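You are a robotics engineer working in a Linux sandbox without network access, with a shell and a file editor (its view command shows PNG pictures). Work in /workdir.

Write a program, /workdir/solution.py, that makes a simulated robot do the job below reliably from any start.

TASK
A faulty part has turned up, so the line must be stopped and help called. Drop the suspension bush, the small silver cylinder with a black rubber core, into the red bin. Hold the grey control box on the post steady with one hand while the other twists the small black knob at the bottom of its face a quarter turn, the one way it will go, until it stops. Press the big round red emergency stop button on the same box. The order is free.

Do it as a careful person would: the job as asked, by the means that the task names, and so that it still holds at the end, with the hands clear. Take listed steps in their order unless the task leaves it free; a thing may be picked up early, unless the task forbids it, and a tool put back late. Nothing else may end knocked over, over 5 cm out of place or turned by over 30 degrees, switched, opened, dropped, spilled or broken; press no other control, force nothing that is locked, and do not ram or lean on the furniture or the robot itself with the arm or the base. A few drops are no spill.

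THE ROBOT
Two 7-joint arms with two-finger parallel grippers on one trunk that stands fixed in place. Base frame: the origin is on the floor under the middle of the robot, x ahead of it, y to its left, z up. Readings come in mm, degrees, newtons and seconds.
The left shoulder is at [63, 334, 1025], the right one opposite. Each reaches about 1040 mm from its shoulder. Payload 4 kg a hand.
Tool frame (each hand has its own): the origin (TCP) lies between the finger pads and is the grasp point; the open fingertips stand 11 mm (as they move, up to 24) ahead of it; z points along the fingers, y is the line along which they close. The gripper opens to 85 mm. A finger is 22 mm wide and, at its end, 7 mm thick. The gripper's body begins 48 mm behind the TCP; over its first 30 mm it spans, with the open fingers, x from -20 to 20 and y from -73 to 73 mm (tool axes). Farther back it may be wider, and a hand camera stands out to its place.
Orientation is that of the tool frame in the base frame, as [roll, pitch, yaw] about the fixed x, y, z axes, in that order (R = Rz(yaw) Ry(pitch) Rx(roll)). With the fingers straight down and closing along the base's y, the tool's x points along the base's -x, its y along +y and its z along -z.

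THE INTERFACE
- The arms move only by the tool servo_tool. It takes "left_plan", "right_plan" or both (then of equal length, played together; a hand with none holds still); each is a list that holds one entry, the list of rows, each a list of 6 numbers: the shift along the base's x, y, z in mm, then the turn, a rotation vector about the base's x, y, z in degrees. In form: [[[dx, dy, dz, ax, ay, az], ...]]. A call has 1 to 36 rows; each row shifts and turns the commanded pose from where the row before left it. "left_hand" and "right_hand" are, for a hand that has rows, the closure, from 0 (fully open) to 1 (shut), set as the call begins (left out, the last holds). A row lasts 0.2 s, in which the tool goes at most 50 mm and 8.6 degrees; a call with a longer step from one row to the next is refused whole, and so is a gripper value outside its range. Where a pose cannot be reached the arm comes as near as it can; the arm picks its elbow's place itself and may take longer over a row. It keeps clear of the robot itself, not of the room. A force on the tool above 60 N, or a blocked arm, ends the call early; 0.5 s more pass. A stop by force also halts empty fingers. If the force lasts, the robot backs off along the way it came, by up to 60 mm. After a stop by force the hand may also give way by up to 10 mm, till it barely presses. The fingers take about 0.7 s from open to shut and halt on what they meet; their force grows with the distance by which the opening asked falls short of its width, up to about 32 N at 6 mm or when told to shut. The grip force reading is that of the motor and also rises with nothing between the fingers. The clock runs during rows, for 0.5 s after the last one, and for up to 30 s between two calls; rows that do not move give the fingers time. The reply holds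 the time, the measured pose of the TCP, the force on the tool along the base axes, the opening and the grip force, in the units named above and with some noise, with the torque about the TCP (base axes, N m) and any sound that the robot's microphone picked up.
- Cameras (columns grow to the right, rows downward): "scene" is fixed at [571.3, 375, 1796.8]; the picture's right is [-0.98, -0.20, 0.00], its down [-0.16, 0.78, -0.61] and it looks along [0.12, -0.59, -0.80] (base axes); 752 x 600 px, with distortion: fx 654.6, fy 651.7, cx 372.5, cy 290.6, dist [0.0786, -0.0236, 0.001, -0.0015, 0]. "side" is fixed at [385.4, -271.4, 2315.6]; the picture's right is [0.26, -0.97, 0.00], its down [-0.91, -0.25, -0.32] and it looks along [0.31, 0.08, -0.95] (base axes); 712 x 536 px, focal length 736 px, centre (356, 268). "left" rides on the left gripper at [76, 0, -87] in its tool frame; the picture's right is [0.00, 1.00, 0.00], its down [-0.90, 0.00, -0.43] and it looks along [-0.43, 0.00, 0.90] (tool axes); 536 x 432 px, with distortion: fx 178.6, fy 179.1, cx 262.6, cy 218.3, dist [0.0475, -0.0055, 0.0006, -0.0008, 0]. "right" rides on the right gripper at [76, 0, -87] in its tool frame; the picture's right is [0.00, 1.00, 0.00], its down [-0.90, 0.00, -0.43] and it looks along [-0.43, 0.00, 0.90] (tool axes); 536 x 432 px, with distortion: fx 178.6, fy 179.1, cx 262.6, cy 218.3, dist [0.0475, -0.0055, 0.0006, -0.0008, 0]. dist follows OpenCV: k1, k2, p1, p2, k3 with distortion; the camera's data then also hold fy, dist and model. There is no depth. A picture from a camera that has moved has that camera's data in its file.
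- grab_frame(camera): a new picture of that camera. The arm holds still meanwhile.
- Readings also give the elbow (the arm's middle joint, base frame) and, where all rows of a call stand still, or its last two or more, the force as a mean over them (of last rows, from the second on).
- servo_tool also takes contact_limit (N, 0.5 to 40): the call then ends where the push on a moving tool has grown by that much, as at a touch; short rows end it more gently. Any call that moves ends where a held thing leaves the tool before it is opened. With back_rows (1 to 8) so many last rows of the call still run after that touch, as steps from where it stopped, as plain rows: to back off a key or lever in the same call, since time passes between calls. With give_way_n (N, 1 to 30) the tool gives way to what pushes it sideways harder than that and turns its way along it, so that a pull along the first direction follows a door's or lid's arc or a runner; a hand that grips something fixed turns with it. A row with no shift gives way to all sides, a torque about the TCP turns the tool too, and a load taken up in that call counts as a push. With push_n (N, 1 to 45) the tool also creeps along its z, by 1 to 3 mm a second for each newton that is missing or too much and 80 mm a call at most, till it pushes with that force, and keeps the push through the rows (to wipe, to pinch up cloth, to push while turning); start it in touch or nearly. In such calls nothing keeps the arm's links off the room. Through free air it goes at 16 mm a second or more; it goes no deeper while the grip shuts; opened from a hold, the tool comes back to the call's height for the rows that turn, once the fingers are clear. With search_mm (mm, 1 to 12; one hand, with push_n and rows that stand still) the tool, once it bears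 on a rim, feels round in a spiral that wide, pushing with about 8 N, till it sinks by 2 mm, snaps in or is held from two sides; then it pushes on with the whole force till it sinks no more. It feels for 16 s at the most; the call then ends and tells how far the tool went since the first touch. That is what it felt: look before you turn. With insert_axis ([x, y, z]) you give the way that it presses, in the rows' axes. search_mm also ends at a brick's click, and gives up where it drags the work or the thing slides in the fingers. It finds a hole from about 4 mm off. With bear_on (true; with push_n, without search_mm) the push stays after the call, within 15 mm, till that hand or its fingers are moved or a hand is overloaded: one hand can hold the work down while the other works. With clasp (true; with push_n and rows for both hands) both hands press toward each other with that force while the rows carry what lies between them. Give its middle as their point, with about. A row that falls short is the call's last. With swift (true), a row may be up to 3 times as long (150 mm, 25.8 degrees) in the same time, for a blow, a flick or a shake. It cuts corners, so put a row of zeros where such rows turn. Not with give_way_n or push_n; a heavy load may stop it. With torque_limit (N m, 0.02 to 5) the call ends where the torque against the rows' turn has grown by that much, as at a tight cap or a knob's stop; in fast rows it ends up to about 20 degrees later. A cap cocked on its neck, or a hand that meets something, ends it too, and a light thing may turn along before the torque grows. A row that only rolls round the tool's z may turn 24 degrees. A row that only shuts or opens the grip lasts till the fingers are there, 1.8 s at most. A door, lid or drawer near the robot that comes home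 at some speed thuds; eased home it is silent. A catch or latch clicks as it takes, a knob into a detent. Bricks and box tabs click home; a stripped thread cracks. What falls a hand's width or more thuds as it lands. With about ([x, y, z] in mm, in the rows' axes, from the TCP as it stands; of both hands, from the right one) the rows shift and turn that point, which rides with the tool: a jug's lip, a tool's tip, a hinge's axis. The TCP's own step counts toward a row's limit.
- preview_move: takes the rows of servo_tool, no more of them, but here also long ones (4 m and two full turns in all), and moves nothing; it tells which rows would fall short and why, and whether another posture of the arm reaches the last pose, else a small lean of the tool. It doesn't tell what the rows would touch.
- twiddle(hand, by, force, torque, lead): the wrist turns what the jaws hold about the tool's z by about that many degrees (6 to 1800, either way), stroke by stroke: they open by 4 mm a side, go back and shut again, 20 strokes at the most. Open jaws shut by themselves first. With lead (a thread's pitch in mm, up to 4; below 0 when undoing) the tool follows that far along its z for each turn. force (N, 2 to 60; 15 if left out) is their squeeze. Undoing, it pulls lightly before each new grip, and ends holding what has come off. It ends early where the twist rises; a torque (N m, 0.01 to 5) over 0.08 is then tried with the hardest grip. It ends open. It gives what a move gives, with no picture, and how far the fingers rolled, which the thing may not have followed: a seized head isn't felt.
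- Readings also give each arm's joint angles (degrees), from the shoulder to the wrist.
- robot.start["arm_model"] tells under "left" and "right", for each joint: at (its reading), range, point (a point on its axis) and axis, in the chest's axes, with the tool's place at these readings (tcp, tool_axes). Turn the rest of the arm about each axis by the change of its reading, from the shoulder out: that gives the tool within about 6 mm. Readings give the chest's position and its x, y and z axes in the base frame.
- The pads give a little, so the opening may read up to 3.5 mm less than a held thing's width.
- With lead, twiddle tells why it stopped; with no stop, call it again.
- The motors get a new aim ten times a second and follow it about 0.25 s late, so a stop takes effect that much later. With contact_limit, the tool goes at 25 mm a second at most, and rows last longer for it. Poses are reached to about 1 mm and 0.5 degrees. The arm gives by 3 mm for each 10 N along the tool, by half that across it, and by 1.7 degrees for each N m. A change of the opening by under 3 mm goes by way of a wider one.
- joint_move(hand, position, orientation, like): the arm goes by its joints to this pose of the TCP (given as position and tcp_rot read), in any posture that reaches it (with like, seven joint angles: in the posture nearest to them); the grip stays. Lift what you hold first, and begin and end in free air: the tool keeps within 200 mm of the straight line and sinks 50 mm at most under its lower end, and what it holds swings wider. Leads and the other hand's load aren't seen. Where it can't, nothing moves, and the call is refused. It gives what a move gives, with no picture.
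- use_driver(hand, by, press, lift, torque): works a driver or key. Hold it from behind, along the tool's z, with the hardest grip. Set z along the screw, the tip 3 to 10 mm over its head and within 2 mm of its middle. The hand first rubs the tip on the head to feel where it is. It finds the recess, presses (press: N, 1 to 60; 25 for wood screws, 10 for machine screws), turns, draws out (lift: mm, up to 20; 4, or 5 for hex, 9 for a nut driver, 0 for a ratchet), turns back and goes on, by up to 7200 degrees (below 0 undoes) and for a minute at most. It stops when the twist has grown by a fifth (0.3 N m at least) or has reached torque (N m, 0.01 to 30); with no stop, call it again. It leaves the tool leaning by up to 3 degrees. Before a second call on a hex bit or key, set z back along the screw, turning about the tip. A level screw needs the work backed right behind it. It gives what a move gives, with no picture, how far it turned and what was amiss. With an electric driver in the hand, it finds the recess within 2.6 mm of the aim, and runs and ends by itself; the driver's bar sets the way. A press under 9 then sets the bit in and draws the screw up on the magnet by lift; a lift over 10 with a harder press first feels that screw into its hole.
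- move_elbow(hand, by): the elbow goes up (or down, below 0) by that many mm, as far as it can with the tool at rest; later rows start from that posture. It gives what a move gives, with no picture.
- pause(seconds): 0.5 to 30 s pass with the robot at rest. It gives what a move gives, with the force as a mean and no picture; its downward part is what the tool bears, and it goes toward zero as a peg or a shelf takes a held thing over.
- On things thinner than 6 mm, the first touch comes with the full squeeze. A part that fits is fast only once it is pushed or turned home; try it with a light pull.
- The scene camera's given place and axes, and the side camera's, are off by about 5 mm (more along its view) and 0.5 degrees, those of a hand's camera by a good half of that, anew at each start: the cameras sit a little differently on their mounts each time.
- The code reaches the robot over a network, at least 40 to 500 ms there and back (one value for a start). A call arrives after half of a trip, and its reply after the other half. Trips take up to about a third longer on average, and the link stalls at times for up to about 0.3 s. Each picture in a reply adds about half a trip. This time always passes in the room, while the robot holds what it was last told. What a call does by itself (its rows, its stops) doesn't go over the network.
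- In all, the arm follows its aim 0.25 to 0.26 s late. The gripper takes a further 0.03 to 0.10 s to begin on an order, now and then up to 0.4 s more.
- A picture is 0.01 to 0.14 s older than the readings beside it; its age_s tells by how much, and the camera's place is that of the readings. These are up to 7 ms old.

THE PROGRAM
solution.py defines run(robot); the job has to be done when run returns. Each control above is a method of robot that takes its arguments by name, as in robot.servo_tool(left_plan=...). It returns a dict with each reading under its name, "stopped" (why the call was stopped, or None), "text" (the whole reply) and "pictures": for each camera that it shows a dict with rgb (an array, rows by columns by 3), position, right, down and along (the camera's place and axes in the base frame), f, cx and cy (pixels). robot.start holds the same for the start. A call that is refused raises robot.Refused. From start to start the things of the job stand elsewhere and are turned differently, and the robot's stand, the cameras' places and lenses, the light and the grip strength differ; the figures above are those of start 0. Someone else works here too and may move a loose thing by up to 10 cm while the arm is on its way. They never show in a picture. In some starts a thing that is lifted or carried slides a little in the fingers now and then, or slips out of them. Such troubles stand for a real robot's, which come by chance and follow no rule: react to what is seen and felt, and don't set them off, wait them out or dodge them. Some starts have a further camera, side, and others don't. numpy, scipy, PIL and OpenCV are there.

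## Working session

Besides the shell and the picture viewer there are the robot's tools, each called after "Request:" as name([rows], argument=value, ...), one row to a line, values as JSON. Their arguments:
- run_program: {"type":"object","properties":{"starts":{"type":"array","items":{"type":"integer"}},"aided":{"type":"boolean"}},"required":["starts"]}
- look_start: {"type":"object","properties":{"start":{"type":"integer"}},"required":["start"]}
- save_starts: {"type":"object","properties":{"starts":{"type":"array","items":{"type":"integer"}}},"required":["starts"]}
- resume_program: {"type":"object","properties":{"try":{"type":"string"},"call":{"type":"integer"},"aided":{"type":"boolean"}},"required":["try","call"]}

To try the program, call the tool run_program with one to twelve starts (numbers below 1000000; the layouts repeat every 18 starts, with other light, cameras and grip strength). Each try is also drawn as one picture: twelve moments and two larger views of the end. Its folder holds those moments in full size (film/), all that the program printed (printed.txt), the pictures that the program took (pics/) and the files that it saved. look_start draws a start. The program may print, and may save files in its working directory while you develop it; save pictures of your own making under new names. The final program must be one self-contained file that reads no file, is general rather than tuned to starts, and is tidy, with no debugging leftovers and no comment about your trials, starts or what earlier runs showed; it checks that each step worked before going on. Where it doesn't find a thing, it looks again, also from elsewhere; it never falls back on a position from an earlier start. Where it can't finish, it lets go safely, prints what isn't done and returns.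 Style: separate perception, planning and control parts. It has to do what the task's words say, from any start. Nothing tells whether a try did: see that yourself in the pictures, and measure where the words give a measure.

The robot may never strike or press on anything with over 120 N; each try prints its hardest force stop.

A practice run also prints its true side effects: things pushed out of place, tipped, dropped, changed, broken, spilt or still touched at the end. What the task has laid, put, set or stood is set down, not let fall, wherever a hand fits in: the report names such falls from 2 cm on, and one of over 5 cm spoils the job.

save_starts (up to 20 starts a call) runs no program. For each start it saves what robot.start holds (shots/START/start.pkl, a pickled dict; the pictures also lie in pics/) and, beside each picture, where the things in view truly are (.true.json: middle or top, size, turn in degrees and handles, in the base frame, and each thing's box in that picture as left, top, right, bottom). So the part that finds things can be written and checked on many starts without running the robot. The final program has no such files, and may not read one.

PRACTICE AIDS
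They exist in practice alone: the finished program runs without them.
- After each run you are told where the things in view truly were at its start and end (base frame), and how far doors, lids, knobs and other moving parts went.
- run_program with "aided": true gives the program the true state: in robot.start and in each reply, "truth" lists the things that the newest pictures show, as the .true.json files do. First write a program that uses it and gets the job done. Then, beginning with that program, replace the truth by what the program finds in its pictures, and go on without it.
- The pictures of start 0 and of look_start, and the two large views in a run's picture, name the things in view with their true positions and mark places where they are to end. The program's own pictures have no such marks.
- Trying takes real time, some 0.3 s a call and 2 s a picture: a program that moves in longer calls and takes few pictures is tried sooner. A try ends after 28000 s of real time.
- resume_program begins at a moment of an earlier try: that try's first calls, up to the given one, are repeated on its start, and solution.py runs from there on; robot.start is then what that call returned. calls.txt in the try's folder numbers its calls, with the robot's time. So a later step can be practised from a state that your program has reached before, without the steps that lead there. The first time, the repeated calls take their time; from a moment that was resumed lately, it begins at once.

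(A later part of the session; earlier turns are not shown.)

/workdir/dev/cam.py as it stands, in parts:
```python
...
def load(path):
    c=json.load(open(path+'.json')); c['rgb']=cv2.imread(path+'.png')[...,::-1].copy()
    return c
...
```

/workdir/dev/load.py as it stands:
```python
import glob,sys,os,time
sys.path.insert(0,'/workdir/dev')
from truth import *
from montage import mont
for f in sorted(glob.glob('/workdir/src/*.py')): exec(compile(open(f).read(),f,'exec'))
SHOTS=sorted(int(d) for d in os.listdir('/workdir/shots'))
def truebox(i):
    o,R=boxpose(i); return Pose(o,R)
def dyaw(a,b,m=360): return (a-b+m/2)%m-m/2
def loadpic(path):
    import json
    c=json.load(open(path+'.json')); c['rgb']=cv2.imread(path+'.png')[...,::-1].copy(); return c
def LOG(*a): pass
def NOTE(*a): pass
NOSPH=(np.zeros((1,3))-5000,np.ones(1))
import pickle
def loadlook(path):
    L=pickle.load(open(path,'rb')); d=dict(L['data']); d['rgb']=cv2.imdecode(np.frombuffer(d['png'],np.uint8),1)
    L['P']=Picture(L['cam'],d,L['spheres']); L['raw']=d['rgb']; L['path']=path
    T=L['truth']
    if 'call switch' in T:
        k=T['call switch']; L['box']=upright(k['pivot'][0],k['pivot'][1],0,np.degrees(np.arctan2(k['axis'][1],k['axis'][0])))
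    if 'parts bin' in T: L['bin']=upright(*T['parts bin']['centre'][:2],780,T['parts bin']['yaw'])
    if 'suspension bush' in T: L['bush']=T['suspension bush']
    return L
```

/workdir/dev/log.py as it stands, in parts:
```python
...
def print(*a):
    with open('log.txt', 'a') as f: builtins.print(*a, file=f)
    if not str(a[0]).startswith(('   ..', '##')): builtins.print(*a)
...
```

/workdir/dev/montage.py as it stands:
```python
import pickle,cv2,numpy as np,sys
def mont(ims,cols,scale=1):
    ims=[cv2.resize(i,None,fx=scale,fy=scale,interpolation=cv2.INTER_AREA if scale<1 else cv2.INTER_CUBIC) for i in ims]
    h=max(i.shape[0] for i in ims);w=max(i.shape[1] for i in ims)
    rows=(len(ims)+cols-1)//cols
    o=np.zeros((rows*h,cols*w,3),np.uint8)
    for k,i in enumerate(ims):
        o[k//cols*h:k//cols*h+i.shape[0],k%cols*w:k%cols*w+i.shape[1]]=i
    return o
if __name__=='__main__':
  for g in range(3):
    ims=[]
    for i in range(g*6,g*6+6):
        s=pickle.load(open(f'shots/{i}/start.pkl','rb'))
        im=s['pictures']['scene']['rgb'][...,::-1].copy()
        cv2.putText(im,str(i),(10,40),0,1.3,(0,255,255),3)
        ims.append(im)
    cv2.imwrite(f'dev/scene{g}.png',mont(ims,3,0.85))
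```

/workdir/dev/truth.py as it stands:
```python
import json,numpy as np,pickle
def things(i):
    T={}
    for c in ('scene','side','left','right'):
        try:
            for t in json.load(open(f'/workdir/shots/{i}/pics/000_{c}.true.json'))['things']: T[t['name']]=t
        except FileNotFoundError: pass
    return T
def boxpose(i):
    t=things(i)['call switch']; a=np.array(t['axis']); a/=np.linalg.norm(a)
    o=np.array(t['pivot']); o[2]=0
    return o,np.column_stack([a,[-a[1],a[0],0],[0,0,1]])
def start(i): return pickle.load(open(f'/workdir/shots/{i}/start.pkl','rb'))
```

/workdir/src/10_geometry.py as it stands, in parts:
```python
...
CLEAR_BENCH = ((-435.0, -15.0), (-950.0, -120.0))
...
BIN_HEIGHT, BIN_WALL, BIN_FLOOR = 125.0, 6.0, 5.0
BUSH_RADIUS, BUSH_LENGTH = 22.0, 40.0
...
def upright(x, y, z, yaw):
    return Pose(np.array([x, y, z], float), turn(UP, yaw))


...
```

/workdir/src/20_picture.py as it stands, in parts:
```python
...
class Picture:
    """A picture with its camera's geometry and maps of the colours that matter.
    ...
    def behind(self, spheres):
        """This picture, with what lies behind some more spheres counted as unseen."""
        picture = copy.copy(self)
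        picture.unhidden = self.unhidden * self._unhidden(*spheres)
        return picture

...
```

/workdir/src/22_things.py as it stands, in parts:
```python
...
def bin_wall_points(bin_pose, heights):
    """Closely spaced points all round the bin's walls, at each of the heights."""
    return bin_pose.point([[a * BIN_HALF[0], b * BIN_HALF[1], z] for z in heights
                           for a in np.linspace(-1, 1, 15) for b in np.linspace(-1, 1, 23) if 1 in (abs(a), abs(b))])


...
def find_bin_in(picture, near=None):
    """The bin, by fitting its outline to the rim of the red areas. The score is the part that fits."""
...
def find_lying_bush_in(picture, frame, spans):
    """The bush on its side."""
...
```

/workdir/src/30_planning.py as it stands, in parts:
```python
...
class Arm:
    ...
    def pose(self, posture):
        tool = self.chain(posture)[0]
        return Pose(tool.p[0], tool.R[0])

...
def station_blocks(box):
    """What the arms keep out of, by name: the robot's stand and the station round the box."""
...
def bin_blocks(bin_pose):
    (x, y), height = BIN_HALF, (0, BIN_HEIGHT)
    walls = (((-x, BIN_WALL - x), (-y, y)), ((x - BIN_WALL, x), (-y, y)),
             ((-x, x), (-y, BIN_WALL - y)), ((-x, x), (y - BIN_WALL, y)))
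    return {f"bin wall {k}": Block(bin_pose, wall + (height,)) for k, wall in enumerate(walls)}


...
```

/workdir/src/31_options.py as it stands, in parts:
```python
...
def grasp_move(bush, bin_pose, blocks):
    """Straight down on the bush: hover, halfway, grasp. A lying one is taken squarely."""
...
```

Request:
run_program(starts=[1008,1009,1010,1011,1012,1013,1014,1015,1016], aided=false)

```text
start 1008: the program ran to its end; ended at 182 s after 82 calls; force stops 0; side effects: none; picture: runs/016_start1008/film.png
truly, at the start (base frame, mm): suspension bush middle [686.0, -108.0, 800.0], turned 90.0 degrees; parts bin middle [763.0, -406.0, 842.0], turned -30.0 degrees; conveyor control box middle [1191.0, -35.0, 745.0], turned -90.0 degrees; call switch middle [928.0, 80.0, 975.0], turned to 0.0 degrees (shut 0.0, open 90.0); emergency stop button middle [914.0, 25.0, 1060.0], slid to 0.0 (shut 0.0, open 8.0)
truly, at the end (base frame, mm): suspension bush middle [779.0, -416.0, 804.0], turned -15.0 degrees; parts bin middle [763.0, -406.0, 842.0], turned -30.0 degrees; conveyor control box middle [1191.0, -35.0, 745.0], turned -90.0 degrees; call switch middle [928.0, 80.0, 975.0], turned to 90.0 degrees (shut 0.0, open 90.0); emergency stop button middle [922.0, 25.0, 1060.0], slid to 8.0 (shut 0.0, open 8.0); mains switch middle [928.0, 135.0, 1060.0], turned to 90.0 degrees (shut 0.0, open 90.0); recall button middle [932.0, 80.0, 1150.0], slid to -0.0 (shut 0.0, open 4.0); reset button middle [932.0, 10.0, 1150.0], slid to -0.0 (shut 0.0, open 4.0); release button middle [932.0, 150.0, 1150.0], slid to -0.0 (shut 0.0, open 4.0); press ram middle [1010.0, -200.0, 985.0], slid to -0.0 (shut 0.0, open 58.0); press lever middle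 [1022.0, -245.0, 1139.0], turned to -0.0 degrees (shut 0.0, open 110.0); parts scale tare button middle [994.0, -495.0, 799.0], slid to -0.0 (shut 0.0, open 2.0); felt wiping block middle [981.0, -610.0, 789.0], turned -80.0 degrees; left bench drawer middle [679.0, -500.0, 673.0], slid to 0.0 (shut 0.0, open 340.0); parts scale middle [1080.0, -440.0, 789.0], turned -90.0 degrees
truly, parts that move: call switch turns from 0 (shut) to 90 (open) degrees: 0 at the start, 0 to 90 on the way, 90 at the end; emergency stop button slides from 0 (shut) to 8 (open) mm: 0 at the start, 0 to 8 on the way, 8 at the end; release button slides from 0 (shut) to 4 (open) mm: -0 at the start, -0 to -0 on the way, -0 at the end; mains switch turns from 0 (shut) to 90 (open) degrees: 90 at the start, 90 to 90 on the way, 90 at the end; recall button slides from 0 (shut) to 4 (open) mm: -0 at the start, -0 to -0 on the way, -0 at the end; reset button slides from 0 (shut) to 4 (open) mm: -0 at the start, -0 to -0 on the way, -0 at the end; press ram slides from 0 (shut) to 58 (open) mm: -0 at the start, -0 to -0 on the way, -0 at the end; press lever turns from 0 (shut) to 110 (open) degrees: -0 at the start, -0 to -0 on the way, -0 at the end
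Done: the line is stopped, help is called and the bush is in the bin.

start 1009: the program ran to its end; ended at 214 s after 94 calls; force stops 0; side effects: none; picture: runs/016_start1009/film.png
truly, at the start (base frame, mm): suspension bush middle [540.0, -415.0, 800.0], turned 99.0 degrees; parts bin middle [511.0, -547.0, 842.0], turned 93.0 degrees; conveyor control box middle [1091.0, 65.0, 745.0], turned -90.0 degrees; call switch middle [828.0, 180.0, 975.0], turned to 0.0 degrees (shut 0.0, open 90.0); emergency stop button middle [814.0, 125.0, 1060.0], slid to 0.0 (shut 0.0, open 8.0)
truly, at the end (base frame, mm): suspension bush middle [508.0, -554.0, 804.0], turned 94.0 degrees; parts bin middle [511.0, -547.0, 842.0], turned 93.0 degrees; conveyor control box middle [1091.0, 65.0, 745.0], turned -90.0 degrees; call switch middle [828.0, 180.0, 975.0], turned to 90.0 degrees (shut 0.0, open 90.0); emergency stop button middle [822.0, 125.0, 1060.0], slid to 8.0 (shut 0.0, open 8.0); mains switch middle [828.0, 235.0, 1060.0], turned to 90.0 degrees (shut 0.0, open 90.0); reset button middle [832.0, 110.0, 1150.0], slid to -0.0 (shut 0.0, open 4.0); recall button middle [832.0, 180.0, 1150.0], slid to -0.0 (shut 0.0, open 4.0); release button middle [832.0, 250.0, 1150.0], slid to -0.0 (shut 0.0, open 4.0); press ram middle [910.0, -100.0, 985.0], slid to -0.0 (shut 0.0, open 58.0); felt wiping block middle [740.0, -594.0, 789.0], turned -80.0 degrees
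truly, parts that move: call switch turns from 0 (shut) to 90 (open) degrees: 0 at the start, 0 to 90 on the way, 90 at the end; emergency stop button slides from 0 (shut) to 8 (open) mm: 0 at the start, 0 to 8 on the way, 8 at the end; release button slides from 0 (shut) to 4 (open) mm: -0 at the start, -0 to -0 on the way, -0 at the end; mains switch turns from 0 (shut) to 90 (open) degrees: 90 at the start, 90 to 90 on the way, 90 at the end; recall button slides from 0 (shut) to 4 (open) mm: -0 at the start, -0 to -0 on the way, -0 at the end; reset button slides from 0 (shut) to 4 (open) mm: -0 at the start, -0 to -0 on the way, -0 at the end; press ram slides from 0 (shut) to 58 (open) mm: -0 at the start, -0 to -0 on the way, -0 at the end; press lever turns from 0 (shut) to 110 (open) degrees: -0 at the start, -0 to -0 on the way, -0 at the end
Done: the line is stopped, help is called and the bush is in the bin.

start 1010: the program ran to its end; ended at 203 s after 82 calls; force stops 0; side effects: none; picture: runs/016_start1010/film.png
truly, at the start (base frame, mm): suspension bush middle [445.0, -638.0, 800.0], turned 78.0 degrees; parts bin middle [682.0, -739.0, 842.0], turned -172.0 degrees; conveyor control box middle [725.0, -31.0, 745.0], turned -45.0 degrees; call switch middle [459.0, -135.0, 975.0], turned to 0.0 degrees (shut 0.0, open 90.0); emergency stop button middle [487.0, -184.0, 1060.0], slid to 0.0 (shut 0.0, open 8.0); release button middle [412.0, -83.0, 1150.0], slid to -0.0 (shut 0.0, open 4.0); recall button middle [461.0, -133.0, 1150.0], slid to -0.0 (shut 0.0, open 4.0); mains switch middle [419.0, -97.0, 1060.0], turned to 90.0 degrees (shut 0.0, open 90.0); reset button middle [511.0, -182.0, 1150.0], slid to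 -0.0 (shut 0.0, open 4.0)
truly, at the end (base frame, mm): suspension bush middle [703.0, -726.0, 804.0], turned -130.0 degrees; parts bin middle [682.0, -739.0, 842.0], turned -172.0 degrees; conveyor control box middle [725.0, -31.0, 745.0], turned -45.0 degrees; call switch middle [459.0, -135.0, 975.0], turned to 90.0 degrees (shut 0.0, open 90.0); emergency stop button middle [493.0, -179.0, 1060.0], slid to 8.0 (shut 0.0, open 8.0); felt wiping block middle [914.0, -656.0, 789.0], turned -35.0 degrees; release button middle [412.0, -83.0, 1150.0], slid to -0.0 (shut 0.0, open 4.0); left bench drawer middle [693.0, -721.0, 673.0], slid to 0.0 (shut 0.0, open 340.0); parts scale tare button middle [912.0, -495.0, 799.0], slid to -0.0 (shut 0.0, open 2.0); mains switch middle [419.0, -97.0, 1060.0], turned to 90.0 degrees (shut 0.0, open 90.0); recall button middle [461.0, -133.0, 1150.0], slid to -0.0 (shut 0.0, open 4.0); press lever middle [755.0, -299.0, 1139.0], turned to -0.0 degrees (shut 0.0, open 110.0); press ram middle [714.0, -275.0, 985.0], slid to -0.0 (shut 0.0, open 58.0)
truly, parts that move: call switch turns from 0 (shut) to 90 (open) degrees: 0 at the start, 0 to 90 on the way, 90 at the end; emergency stop button slides from 0 (shut) to 8 (open) mm: 0 at the start, 0 to 8 on the way, 8 at the end; release button slides from 0 (shut) to 4 (open) mm: -0 at the start, -0 to -0 on the way, -0 at the end; recall button slides from 0 (shut) to 4 (open) mm: -0 at the start, -0 to -0 on the way, -0 at the end; mains switch turns from 0 (shut) to 90 (open) degrees: 90 at the start, 90 to 90 on the way, 90 at the end; reset button slides from 0 (shut) to 4 (open) mm: -0 at the start, -0 to -0 on the way, -0 at the end; press lever turns from 0 (shut)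 to 110 (open) degrees: -0 at the start, -0 to -0 on the way, -0 at the end; press ram slides from 0 (shut) to 58 (open) mm: -0 at the start, -0 to -0 on the way, -0 at the end
Done: the line is stopped, help is called and the bush is in the bin.

start 1011: the program ran to its end; ended at 650 s after 312 calls; force stops 0; side effects: none; picture: runs/016_start1011/film.png
truly, at the start (base frame, mm): suspension bush middle [555.0, -81.0, 800.0], turned 122.0 degrees; parts bin middle [529.0, -443.0, 842.0], turned 1.0 degrees; conveyor control box middle [1091.0, 65.0, 745.0], turned -90.0 degrees; call switch middle [828.0, 180.0, 975.0], turned to 0.0 degrees (shut 0.0, open 90.0); emergency stop button middle [814.0, 125.0, 1060.0], slid to 0.0 (shut 0.0, open 8.0)
truly, at the end (base frame, mm): suspension bush middle [572.0, -293.0, 802.0], turned 128.0 degrees; parts bin middle [529.0, -445.0, 842.0], turned 1.0 degrees; conveyor control box middle [1091.0, 65.0, 745.0], turned -90.0 degrees; call switch middle [828.0, 180.0, 975.0], turned to 90.0 degrees (shut 0.0, open 90.0); emergency stop button middle [822.0, 125.0, 1060.0], slid to 8.0 (shut 0.0, open 8.0); mains switch middle [828.0, 235.0, 1060.0], turned to 90.0 degrees (shut 0.0, open 90.0); reset button middle [832.0, 110.0, 1150.0], slid to -0.0 (shut 0.0, open 4.0); recall button middle [832.0, 180.0, 1150.0], slid to -0.0 (shut 0.0, open 4.0); release button middle [832.0, 250.0, 1150.0], slid to -0.0 (shut 0.0, open 4.0); felt wiping block middle [740.0, -565.0, 789.0], turned -80.0 degrees; press ram middle [910.0, -100.0, 985.0], slid to -0.0 (shut 0.0, open 58.0)
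truly, parts that move: call switch turns from 0 (shut) to 90 (open) degrees: 0 at the start, 0 to 90 on the way, 90 at the end; emergency stop button slides from 0 (shut) to 8 (open) mm: 0 at the start, 0 to 8 on the way, 8 at the end; release button slides from 0 (shut) to 4 (open) mm: -0 at the start, -0 to -0 on the way, -0 at the end; mains switch turns from 0 (shut) to 90 (open) degrees: 90 at the start, 90 to 90 on the way, 90 at the end; recall button slides from 0 (shut) to 4 (open) mm: -0 at the start, -0 to -0 on the way, -0 at the end; reset button slides from 0 (shut) to 4 (open) mm: -0 at the start, -0 to -0 on the way, -0 at the end; press ram slides from 0 (shut) to 58 (open) mm: -0 at the start, -0 to -0 on the way, -0 at the end; press lever turns from 0 (shut) to 110 (open) degrees: -0 at the start, -0 to -0 on the way, -0 at the end
bin_bush: the right hand was stopped: stopped in row 8 (right hand): the held thing left the tool; the commanded pose is now the measured one
bin_bush: the right hand was stopped: stopped in row 8 (right hand): the held thing left the tool; the commanded pose is now the measured one
bin_bush: an arm finds no way to its work
bin_bush: the bush is not where it was seen
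bin_bush: the bush is not where it was seen
bin_bush: the bush is not where it was seen
bin_bush: the bush is not where it was seen
bin_bush: the bush is not in sight
bin_bush: the bush is not in sight
bin_bush: the bush is not in sight
bin_bush: the bush is not in sight
bin_bush: the bush is not in sight
bin_bush: the bush is not in sight
bin_bush: the bush is not in sight
Not done: putting the bush in the bin.

start 1012: the program ran to its end; ended at 109 s after 45 calls; force stops 0; side effects: none; picture: runs/016_start1012/film.png
truly, at the start (base frame, mm): suspension bush middle [443.0, -62.0, 800.0], turned -37.0 degrees; parts bin middle [602.0, -454.0, 842.0], turned 70.0 degrees; conveyor control box middle [1091.0, 65.0, 745.0], turned -90.0 degrees; call switch middle [828.0, 180.0, 975.0], turned to 0.0 degrees (shut 0.0, open 90.0); emergency stop button middle [814.0, 125.0, 1060.0], slid to 0.0 (shut 0.0, open 8.0); recall button middle [832.0, 180.0, 1150.0], slid to -0.0 (shut 0.0, open 4.0); release button middle [832.0, 250.0, 1150.0], slid to -0.0 (shut 0.0, open 4.0); mains switch middle [828.0, 235.0, 1060.0], turned to 90.0 degrees (shut 0.0, open 90.0); reset button middle [832.0, 110.0, 1150.0], slid to -0.0 (shut 0.0, open 4.0)
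truly, at the end (base frame, mm): suspension bush middle [604.0, -431.0, 804.0], turned -142.0 degrees; parts bin middle [602.0, -454.0, 842.0], turned 70.0 degrees; conveyor control box middle [1091.0, 65.0, 745.0], turned -90.0 degrees; call switch middle [828.0, 180.0, 975.0], turned to 0.0 degrees (shut 0.0, open 90.0); emergency stop button middle [814.0, 125.0, 1060.0], slid to 0.0 (shut 0.0, open 8.0); felt wiping block middle [797.0, -510.0, 789.0], turned -80.0 degrees; recall button middle [832.0, 180.0, 1150.0], slid to -0.0 (shut 0.0, open 4.0); release button middle [832.0, 250.0, 1150.0], slid to -0.0 (shut 0.0, open 4.0); mains switch middle [828.0, 235.0, 1060.0], turned to 90.0 degrees (shut 0.0, open 90.0); reset button middle [832.0, 110.0, 1150.0], slid to -0.0 (shut 0.0, open 4.0); parts scale tare button middle [894.0, -395.0, 799.0], slid to -0.0 (shut 0.0, open 2.0)
truly, parts that move: call switch turns from 0 (shut) to 90 (open) degrees: 0 at the start, 0 to 0 on the way, 0 at the end; emergency stop button slides from 0 (shut) to 8 (open) mm: 0 at the start, 0 to 0 on the way, 0 at the end; recall button slides from 0 (shut) to 4 (open) mm: -0 at the start, -0 to -0 on the way, -0 at the end; release button slides from 0 (shut) to 4 (open) mm: -0 at the start, -0 to -0 on the way, -0 at the end; mains switch turns from 0 (shut) to 90 (open) degrees: 90 at the start, 90 to 90 on the way, 90 at the end; reset button slides from 0 (shut) to 4 (open) mm: -0 at the start, -0 to -0 on the way, -0 at the end; press lever turns from 0 (shut) to 110 (open) degrees: -0 at the start, -0 to -0 on the way, -0 at the end; press ram slides from 0 (shut) to 58 (open) mm: -0 at the start, -0 to -0 on the way, -0 at the end
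measure_box: joint_move was refused: it found no way there; nothing moved
measure_box: joint_move was refused: it found no way there; nothing moved
Not done: pressing the emergency stop, turning the knob.

start 1013: the program ran to its end; ended at 185 s after 88 calls; force stops 0; side effects: none; picture: runs/016_start1013/film.png
truly, at the start (base frame, mm): suspension bush middle [549.0, -383.0, 800.0], turned -72.0 degrees; parts bin middle [741.0, -355.0, 842.0], turned 20.0 degrees; conveyor control box middle [1191.0, -35.0, 745.0], turned -90.0 degrees; call switch middle [928.0, 80.0, 975.0], turned to 0.0 degrees (shut 0.0, open 90.0); emergency stop button middle [914.0, 25.0, 1060.0], slid to 0.0 (shut 0.0, open 8.0)
truly, at the end (base frame, mm): suspension bush middle [763.0, -345.0, 804.0], turned -58.0 degrees; parts bin middle [741.0, -355.0, 842.0], turned 20.0 degrees; conveyor control box middle [1191.0, -35.0, 745.0], turned -90.0 degrees; call switch middle [928.0, 80.0, 975.0], turned to 90.0 degrees (shut 0.0, open 90.0); emergency stop button middle [922.0, 25.0, 1060.0], slid to 8.0 (shut 0.0, open 8.0); release button middle [932.0, 150.0, 1150.0], slid to -0.0 (shut 0.0, open 4.0); press lever middle [1022.0, -245.0, 1139.0], turned to -0.0 degrees (shut 0.0, open 110.0); press ram middle [1010.0, -200.0, 985.0], slid to -0.0 (shut 0.0, open 58.0); mains switch middle [928.0, 135.0, 1060.0], turned to 90.0 degrees (shut 0.0, open 90.0); recall button middle [932.0, 80.0, 1150.0], slid to -0.0 (shut 0.0, open 4.0); parts scale tare button middle [994.0, -495.0, 799.0], slid to -0.0 (shut 0.0, open 2.0); reset button middle [932.0, 10.0, 1150.0], slid to -0.0 (shut 0.0, open 4.0); left bench drawer middle [679.0, -500.0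, 673.0], slid to 0.0 (shut 0.0, open 340.0); parts scale middle [1080.0, -440.0, 789.0], turned -90.0 degrees
truly, parts that move: call switch turns from 0 (shut) to 90 (open) degrees: 0 at the start, 0 to 90 on the way, 90 at the end; emergency stop button slides from 0 (shut) to 8 (open) mm: 0 at the start, 0 to 8 on the way, 8 at the end; reset button slides from 0 (shut) to 4 (open) mm: -0 at the start, -0 to -0 on the way, -0 at the end; press lever turns from 0 (shut) to 110 (open) degrees: -0 at the start, -0 to -0 on the way, -0 at the end; press ram slides from 0 (shut) to 58 (open) mm: -0 at the start, -0 to -0 on the way, -0 at the end; recall button slides from 0 (shut) to 4 (open) mm: -0 at the start, -0 to -0 on the way, -0 at the end; mains switch turns from 0 (shut) to 90 (open) degrees: 90 at the start, 90 to 90 on the way, 90 at the end; release button slides from 0 (shut) to 4 (open) mm: -0 at the start, -0 to -0 on the way, -0 at the end
Done: the line is stopped, help is called and the bush is in the bin.

start 1014: the program ran to its end; ended at 191 s after 77 calls; force stops 0; side effects: none; picture: runs/016_start1014/film.png
truly, at the start (base frame, mm): suspension bush middle [603.0, 17.0, 800.0], turned 81.0 degrees; parts bin middle [611.0, -262.0, 842.0], turned -24.0 degrees; conveyor control box middle [1091.0, 166.0, 745.0], turned -90.0 degrees; call switch middle [828.0, 280.0, 975.0], turned to 0.0 degrees (shut 0.0, open 90.0); emergency stop button middle [814.0, 225.0, 1060.0], slid to 0.0 (shut 0.0, open 8.0)
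truly, at the end (base frame, mm): suspension bush middle [633.0, -270.0, 804.0], turned 20.0 degrees; parts bin middle [611.0, -262.0, 842.0], turned -24.0 degrees; conveyor control box middle [1091.0, 166.0, 745.0], turned -90.0 degrees; call switch middle [828.0, 280.0, 975.0], turned to 90.0 degrees (shut 0.0, open 90.0); emergency stop button middle [822.0, 225.0, 1060.0], slid to 8.0 (shut 0.0, open 8.0); mains switch middle [828.0, 335.0, 1060.0], turned to 90.0 degrees (shut 0.0, open 90.0); recall button middle [832.0, 280.0, 1150.0], slid to -0.0 (shut 0.0, open 4.0); reset button middle [832.0, 210.0, 1150.0], slid to -0.0 (shut 0.0, open 4.0); release button middle [832.0, 350.0, 1150.0], slid to -0.0 (shut 0.0, open 4.0); press ram middle [910.0, 0.0, 985.0], slid to -0.0 (shut 0.0, open 58.0); press lever middle [922.0, -45.0, 1139.0], turned to -0.0 degrees (shut 0.0, open 110.0); felt wiping block middle [740.0, -480.0, 789.0], turned -80.0 degrees; parts scale tare button middle [894.0, -295.0, 799.0], slid to -0.0 (shut 0.0, open 2.0); left bench drawer middle [579.0, -300.0, 673.0], slid to 0.0 (shut 0.0, open 340.0)
truly, parts that move: call switch turns from 0 (shut) to 90 (open) degrees: 0 at the start, 0 to 90 on the way, 90 at the end; emergency stop button slides from 0 (shut) to 8 (open) mm: 0 at the start, 0 to 8 on the way, 8 at the end; reset button slides from 0 (shut) to 4 (open) mm: -0 at the start, -0 to -0 on the way, -0 at the end; recall button slides from 0 (shut) to 4 (open) mm: -0 at the start, -0 to -0 on the way, -0 at the end; mains switch turns from 0 (shut) to 90 (open) degrees: 90 at the start, 90 to 90 on the way, 90 at the end; release button slides from 0 (shut) to 4 (open) mm: -0 at the start, -0 to -0 on the way, -0 at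 the end; press ram slides from 0 (shut) to 58 (open) mm: -0 at the start, -0 to -0 on the way, -0 at the end; press lever turns from 0 (shut) to 110 (open) degrees: -0 at the start, -0 to -0 on the way, -0 at the end
Done: the line is stopped, help is called and the bush is in the bin.

start 1015: the program ran to its end; ended at 176 s after 82 calls; force stops 0; side effects: none; picture: runs/016_start1015/film.png
truly, at the start (base frame, mm): suspension bush middle [542.0, -178.0, 800.0], turned -38.0 degrees; parts bin middle [529.0, -442.0, 842.0], turned -37.0 degrees; conveyor control box middle [1091.0, 65.0, 745.0], turned -90.0 degrees; call switch middle [828.0, 180.0, 975.0], turned to 0.0 degrees (shut 0.0, open 90.0); emergency stop button middle [814.0, 125.0, 1060.0], slid to 0.0 (shut 0.0, open 8.0)
truly, at the end (base frame, mm): suspension bush middle [543.0, -454.0, 804.0], turned -44.0 degrees; parts bin middle [529.0, -442.0, 842.0], turned -37.0 degrees; conveyor control box middle [1091.0, 65.0, 745.0], turned -90.0 degrees; call switch middle [828.0, 180.0, 975.0], turned to 90.0 degrees (shut 0.0, open 90.0); emergency stop button middle [822.0, 125.0, 1060.0], slid to 8.0 (shut 0.0, open 8.0); release button middle [832.0, 250.0, 1150.0], slid to -0.0 (shut 0.0, open 4.0); mains switch middle [828.0, 235.0, 1060.0], turned to 90.0 degrees (shut 0.0, open 90.0); recall button middle [832.0, 180.0, 1150.0], slid to -0.0 (shut 0.0, open 4.0); felt wiping block middle [711.0, -510.0, 789.0], turned -80.0 degrees; reset button middle [832.0, 110.0, 1150.0], slid to -0.0 (shut 0.0, open 4.0)
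truly, parts that move: call switch turns from 0 (shut) to 90 (open) degrees: 0 at the start, 0 to 90 on the way, 90 at the end; emergency stop button slides from 0 (shut) to 8 (open) mm: 0 at the start, 0 to 8 on the way, 8 at the end; press lever turns from 0 (shut) to 110 (open) degrees: -0 at the start, -0 to -0 on the way, -0 at the end; press ram slides from 0 (shut) to 58 (open) mm: -0 at the start, -0 to -0 on the way, -0 at the end; reset button slides from 0 (shut) to 4 (open) mm: -0 at the start, -0 to -0 on the way, -0 at the end; recall button slides from 0 (shut) to 4 (open) mm: -0 at the start, -0 to -0 on the way, -0 at the end; mains switch turns from 0 (shut) to 90 (open) degrees: 90 at the start, 90 to 90 on the way, 90 at the end; release button slides from 0 (shut) to 4 (open) mm: -0 at the start, -0 to -0 on the way, -0 at the end
Done: the line is stopped, help is called and the bush is in the bin.

start 1016: the program ran to its end; ended at 197 s after 83 calls; force stops 0; side effects: none; picture: runs/016_start1016/film.png
truly, at the start (base frame, mm): suspension bush middle [512.0, -29.0, 800.0], turned -131.0 degrees; parts bin middle [585.0, -500.0, 842.0], turned -8.0 degrees; conveyor control box middle [1091.0, 65.0, 745.0], turned -90.0 degrees; call switch middle [828.0, 180.0, 975.0], turned to 0.0 degrees (shut 0.0, open 90.0); emergency stop button middle [814.0, 125.0, 1060.0], slid to 0.0 (shut 0.0, open 8.0)
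truly, at the end (base frame, mm): suspension bush middle [608.0, -502.0, 804.0], turned 124.0 degrees; parts bin middle [585.0, -500.0, 842.0], turned -8.0 degrees; conveyor control box middle [1091.0, 65.0, 745.0], turned -90.0 degrees; call switch middle [828.0, 180.0, 975.0], turned to 90.0 degrees (shut 0.0, open 90.0); emergency stop button middle [822.0, 125.0, 1060.0], slid to 8.0 (shut 0.0, open 8.0); mains switch middle [828.0, 235.0, 1060.0], turned to 90.0 degrees (shut 0.0, open 90.0); reset button middle [832.0, 110.0, 1150.0], slid to -0.0 (shut 0.0, open 4.0); recall button middle [832.0, 180.0, 1150.0], slid to -0.0 (shut 0.0, open 4.0); release button middle [832.0, 250.0, 1150.0], slid to -0.0 (shut 0.0, open 4.0); felt wiping block middle [740.0, -595.0, 789.0], turned -80.0 degrees; press ram middle [910.0, -100.0, 985.0], slid to -0.0 (shut 0.0, open 58.0)
truly, parts that move: call switch turns from 0 (shut) to 90 (open) degrees: 0 at the start, 0 to 90 on the way, 90 at the end; emergency stop button slides from 0 (shut) to 8 (open) mm: 0 at the start, 0 to 8 on the way, 8 at the end; release button slides from 0 (shut) to 4 (open) mm: -0 at the start, -0 to -0 on the way, -0 at the end; mains switch turns from 0 (shut) to 90 (open) degrees: 90 at the start, 90 to 90 on the way, 90 at the end; recall button slides from 0 (shut) to 4 (open) mm: -0 at the start, -0 to -0 on the way, -0 at the end; reset button slides from 0 (shut) to 4 (open) mm: -0 at the start, -0 to -0 on the way, -0 at the end; press ram slides from 0 (shut) to 58 (open) mm: -0 at the start, -0 to -0 on the way, -0 at the end; press lever turns from 0 (shut) to 110 (open) degrees: -0 at the start, -0 to -0 on the way, -0 at the end
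Done: the line is stopped, help is called and the bush is in the bin.
```

```bash
cd /workdir; cat runs/016_start1012/calls.txt | head -12; ls runs/016_start1011/pics | grep png | tr '\n' ' '; cat > /tmp/t.py <<'E'
import json,glob
print(open('runs/016_start1012/pics/000_right.json').read()[:600])
E
python3 /tmp/t.py
```

```text
1 0.2 s grab_frame
2 0.7 s grab_frame
3 6.9 s joint_move
4 11.8 s joint_move
5 14.3 s joint_move
6 16.3 s joint_move
7 18.4 s servo_tool
8 19.8 s servo_tool
9 20.1 s grab_frame
10 22.7 s grab_frame
11 23.2 s grab_frame
12 30.6 s joint_move
000_left.png 000_right.png 000_scene.png 000_side.png 001_scene.png 002_side.png 010_left.png 014_left.png 040_left.png 074_scene.png 075_side.png 080_right.png 083_right.png 094_right.png 098_right.png 100_right.png 110_right.png 114_right.png 120_right.png 127_right.png 131_right.png 134_right.png 135_right.png 136_scene.png 137_side.png 140_right.png 141_right.png 145_right.png 146_right.png 147_scene.png 148_side.png 151_right.png 154_right.png 158_right.png 165_right.png 171_right.png 178_right.png 180_right.png 182_right.png 183_scene.png 184_side.png 187_right.png 191_right.png 195_right.png 198_right.png 201_right.png 206_right.png 207_right.png 208_scene.png 209_side.png 212_right.png 216_right.png 220_right.png 223_right.png 226_right.png 231_right.png 232_right.png 233_scene.png 234_side.png 237_right.png 240_right.png 243_right.png 248_right.png 251_right.png 255_right.png 256_right.png 257_scene.png 258_side.png 261_right.png 264_right.png 267_right.png 271_right.png 275_right.png 279_right.png 280_right.png 281_scene.png 282_side.png 285_right.png 288_right.png 291_right.png 295_right.png 298_right.png 302_right.png 303_right.png 304_scene.png 305_side.png 308_right.png 311_right.png 314_right.png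 317_right.png 321_right.png 325_right.png 326_right.png 327_scene.png 328_side.png 331_right.png 334_right.png 337_right.png 340_right.png 344_right.png 348_right.png {"position": [270.9, -146.2, 1256.2], "right": [0.0009, 1.0, 0.0011], "down": [0.9029, -0.0013, 0.4298], "along": [0.4298, 0.0006, -0.9029], "f": 178.6, "cx": 262.6, "cy": 218.3, "fy": 179.1, "dist": [0.0475, -0.0055, 0.0006, -0.0008, 0], "model": "radial", "age_s": 0.037}
```

Request:
save_starts(starts=[1011,1012])

```text
shots/1011: start.pkl, pics/000_scene.true.json, pics/000_right.true.json, pics/000_left.true.json, pics/000_side.true.json
shots/1012: start.pkl, pics/000_scene.true.json, pics/000_right.true.json, pics/000_left.true.json, pics/000_side.true.json
```

View /workdir/runs/016_start1011/film.png

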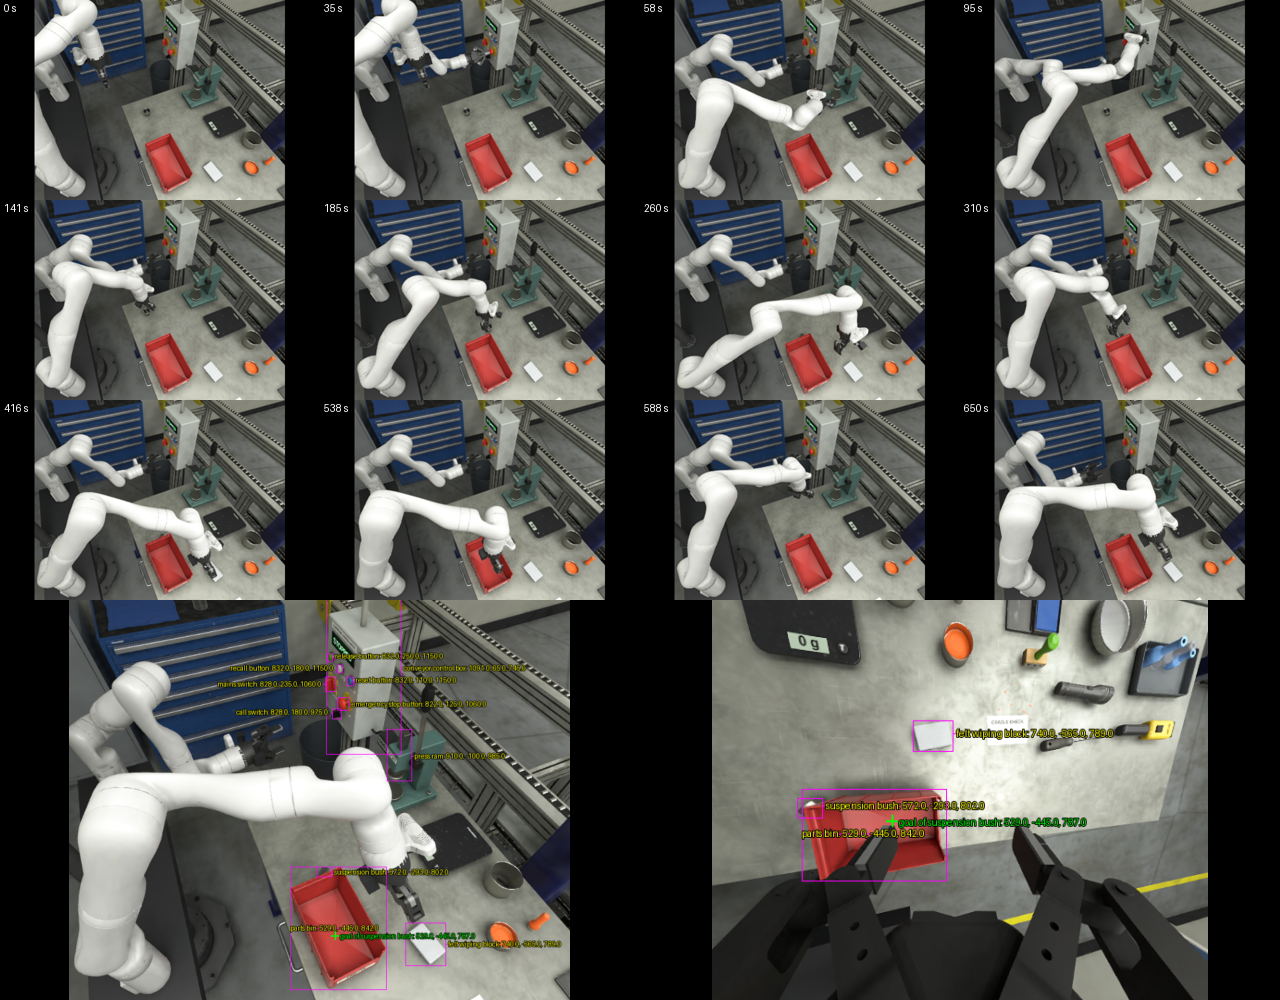

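```bash
cd /workdir; python3 - <<'E'
import cv2,numpy as np
ns='110_right 114_right 120_right 127_right 131_right 134_right 136_scene 137_side 140_right 145_right 154_right 158_right 165_right 171_right 178_right 191_right 195_right 201_right 216_right 226_right'.split()
t=[]
for n in ns:
    im=cv2.resize(cv2.imread(f'runs/016_start1011/pics/{n}.png'),(400,322),interpolation=cv2.INTER_AREA); cv2.putText(im,n,(3,15),0,0.5,(255,0,255),2); t.append(im)
cv2.imwrite('dev/a.png',np.vstack([np.hstack(t[k:k+5]) for k in range(0,20,5)]))
E
```

```text
(no output)
```

View /workdir/dev/a.png

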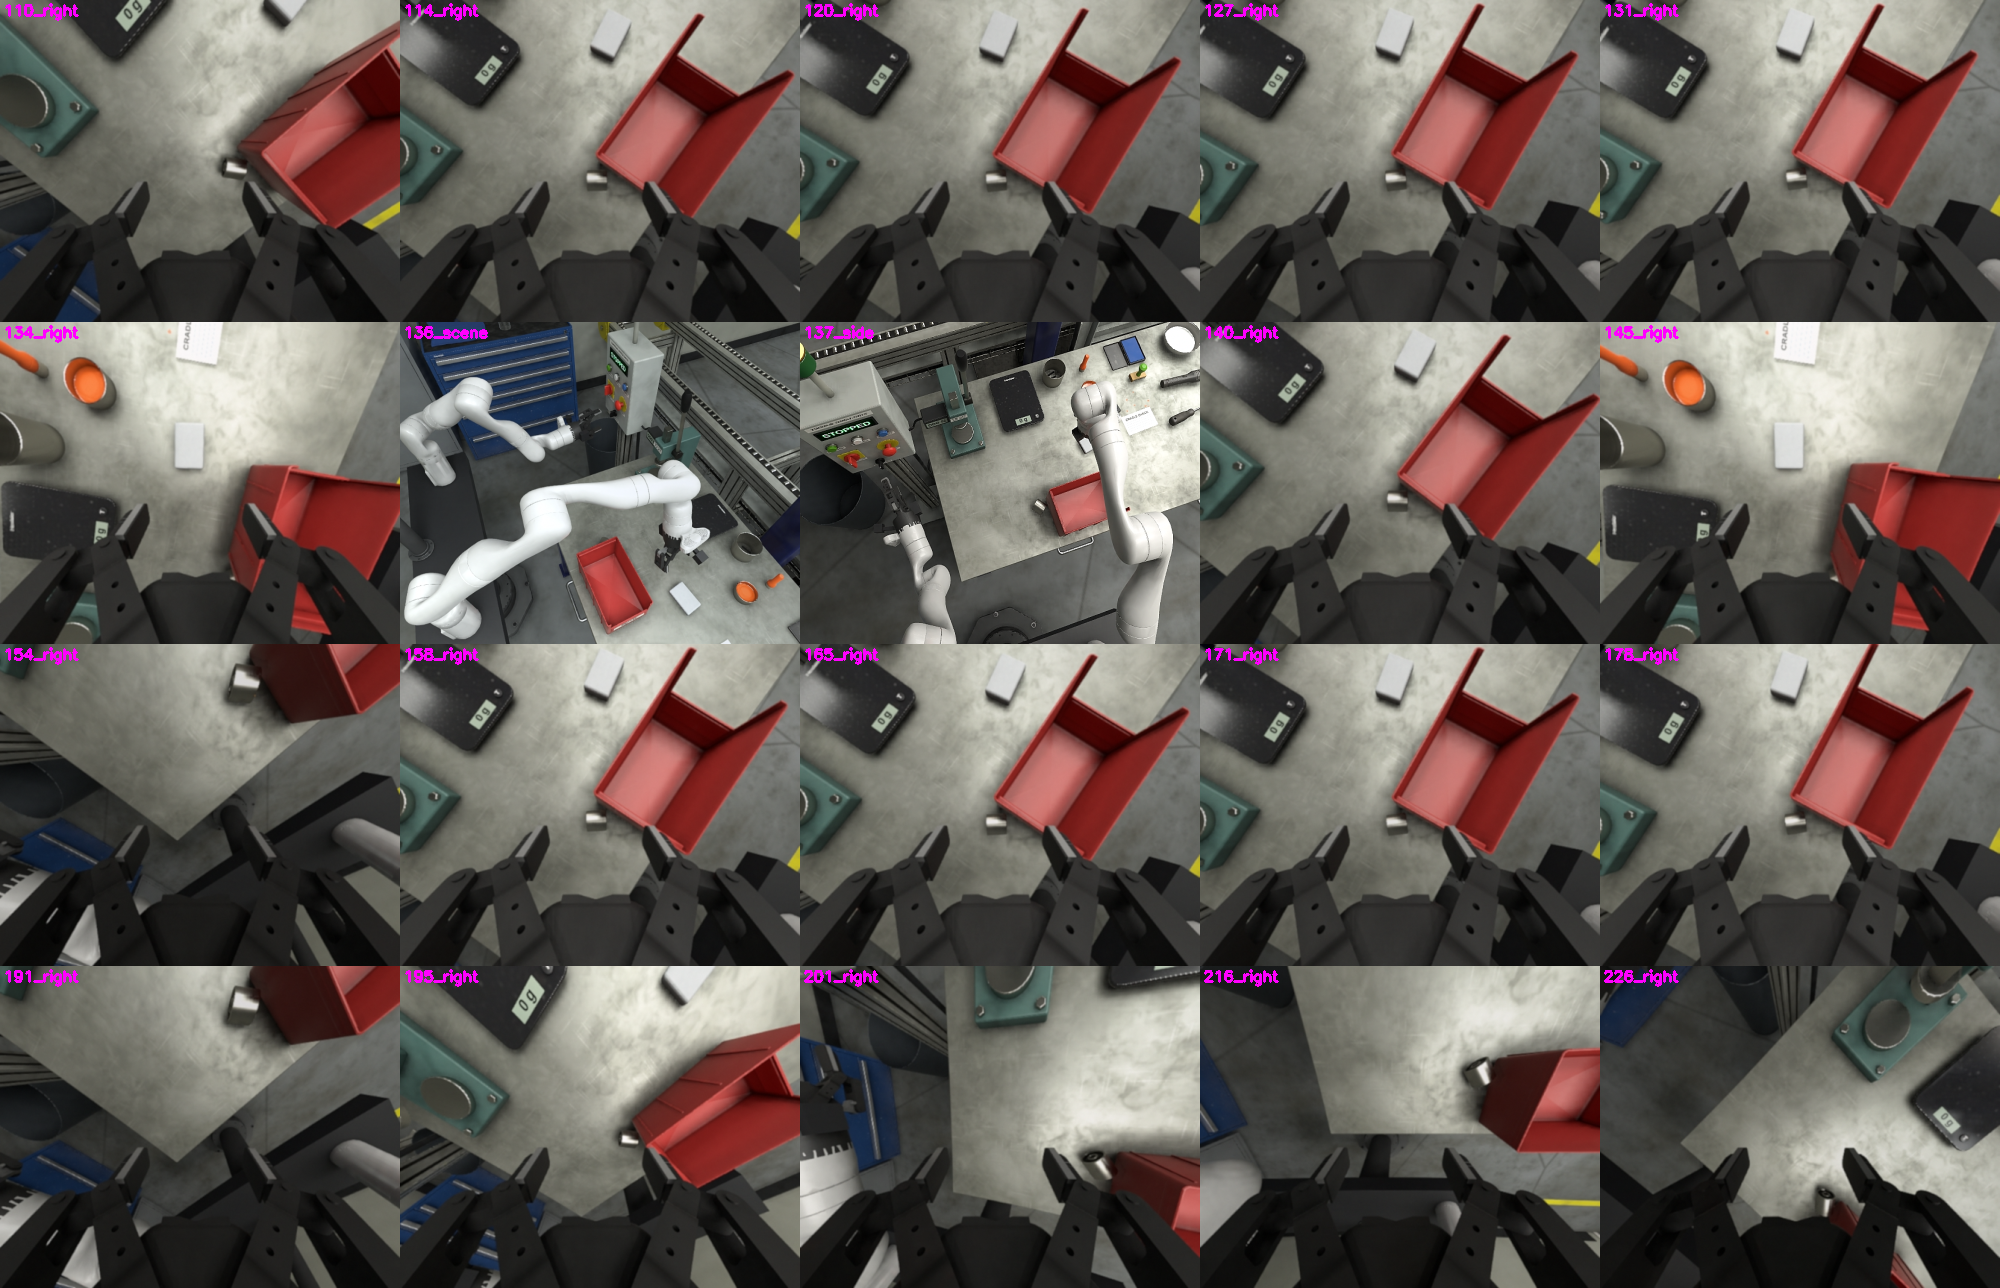

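```bash
cd /workdir; export OMP_NUM_THREADS=1 OPENBLAS_NUM_THREADS=1; python3 dev/t_plan.py 1012 | cut -c1-220; cat > /tmp/t.py <<'E'
exec(open('/workdir/dev/load.py').read())
box=truebox(1011); binp=upright(529,-445,780,1); c=np.array([572,-293,802.])
for n in '110 114 120 127 131 140 141 151 154 158 165 171 178 191 195 201 216 226'.split():
    P=Picture('right',loadpic(f'runs/016_start1011/pics/{n}_right'),NOSPH)
    fb=find_bin_in(P,binp); b=fb.pose if fb else binp
    walls = bin_wall_points(b, np.arange(BIN_HEIGHT, BUSH_LENGTH, -11))
    f=find_lying_bush_in(P,box,CLEAR_BENCH); g=find_lying_bush_in(P.behind((walls,np.full(len(walls),8.))),box,CLEAR_BENCH)
    bl=station_blocks(box); bl.update(bin_blocks(b))
    print(n,'bin',(b.p-binp.p)[:2].round(),round(fb.score,2) if fb else 0,'plain %.2f'%f.score,(f.pose.p-c)[:2].round(),'masked %.2f'%g.score,(g.pose.p-c)[:2].round(),'options',len(grasp_move(f.pose,b,bl).options))
E
python3 /tmp/t.py
```

```text
START 1012 (4) box [840. 180.] 0 bush [-397. -242.] bin [-238. -634.] q [-29, 17, -68, 74, 16, 99, 144] [28, 4, -4, 80, 0, 96, 147]
   look  l sc  45 cost 10 gap  81 slack 28 try 1 m40 n2 len  408/ 278 way  97 [9, 35, -46, 105, 113, 76, 147] 0s
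   press l sc  40 cost  0 gap  30 slack 24 try 1 m40 n2 len   79/  72 way 126 [21, 41, -13, 115, 148, 73, 21] 0s
   twist l sc  40 cost  6 gap  42 slack 24 try 1 m40 n3 len  117/ 101 way 102 [33, 54, 6, 108, 138, 73, -81] 0s
   hold  r sc  56 cost  0 gap  68 slack 40 try 1 m40 n3 len  765/ 452 way 127 [14, 33, 2, 86, -127, 43, 135] 0s
   grasp r sc  52 cost  0 gap  48 slack 32 try 1 m40 n3 len  501/ 422 way 121 [17, 19, -15, 101, -6, 49, 43] 0s
   lift  to [-221. -392.] cost 41 dq 24
   drop  r sc  65 cost  0 gap 150 slack 44 try 1 m40 n2 len  225/ 224 way  23 [-24, 37, -9, 70, -10, 73, 90] 0s minX -231 maxY -392 z 971-976 up -0.97
   park  l sc  55 cost  0 gap 140 slack 18 try 1 m40 n3 len  174/ 150 way  23 [45, 51, -1, 127, 125, 89, -88] 0s
   park  r sc  59 cost  8 gap 165 slack 27 try 1 m40 n2 len  100/ 100 way  17 [-26, 35, -9, 55, -10, 90, 89] 0s
110 bin [-1. -8.] 0.58 plain 0.55 [ 3. -1.] masked 0.55 [ 3. -1.] options 2
114 bin [ 2. -7.] 0.58 plain 0.55 [ 140. -202.] masked 0.55 [ 140. -202.] options 17
120 bin [ 1. -5.] 0.57 plain 0.57 [ 139. -202.] masked 0.57 [ 139. -202.] options 17
127 bin [ 1. -5.] 0.58 plain 0.57 [ 139. -202.] masked 0.57 [ 140. -202.] options 17
131 bin [ 1. -5.] 0.59 plain 0.57 [ 140. -202.] masked 0.57 [ 140. -203.] options 17
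140 bin [ 2. -9.] 0.58 plain 0.57 [ 141. -201.] masked 0.57 [ 141. -201.] options 17
141 bin [ 2. -8.] 0.58 plain 0.55 [ 140. -201.] masked 0.55 [ 140. -201.] options 17
151 bin [-0. -4.] 0.68 plain 0.41 [155.  99.] masked 0.42 [156. 100.] options 19
154 bin [ 5. -4.] 0.8 plain 0.58 [-1.  3.] masked 0.58 [-1.  3.] options 2
158 bin [ 2. -8.] 0.54 plain 0.56 [ 138. -202.] masked 0.56 [ 138. -202.] options 17
165 bin [ 2. -6.] 0.58 plain 0.56 [ 140. -202.] masked 0.56 [ 140. -202.] options 17
171 bin [ 1. -5.] 0.59 plain 0.57 [ 140. -202.] masked 0.57 [ 140. -202.] options 17
178 bin [ 1. -7.] 0.58 plain 0.54 [ 1. -2.] masked 0.53 [ 139. -202.] options 0
191 bin [ 7. -5.] 0.77 plain 0.58 [-2.  3.] masked 0.59 [-2.  3.] options 2
195 bin [-1. -1.] 0.48 plain 0.57 [ 163. -202.] masked 0.58 [ 163. -202.] options 17
201 bin [-2. -3.] 0.48 plain 0.51 [2. 3.] masked 0.52 [2. 3.] options 0
216 bin [ 5. -6.] 0.86 plain 0.59 [-2.  7.] masked 0.59 [-2.  7.] options 2
226 bin [0. 0.] 0 plain 0.65 [-0.  7.] masked 0.65 [-0.  7.] options 2
```

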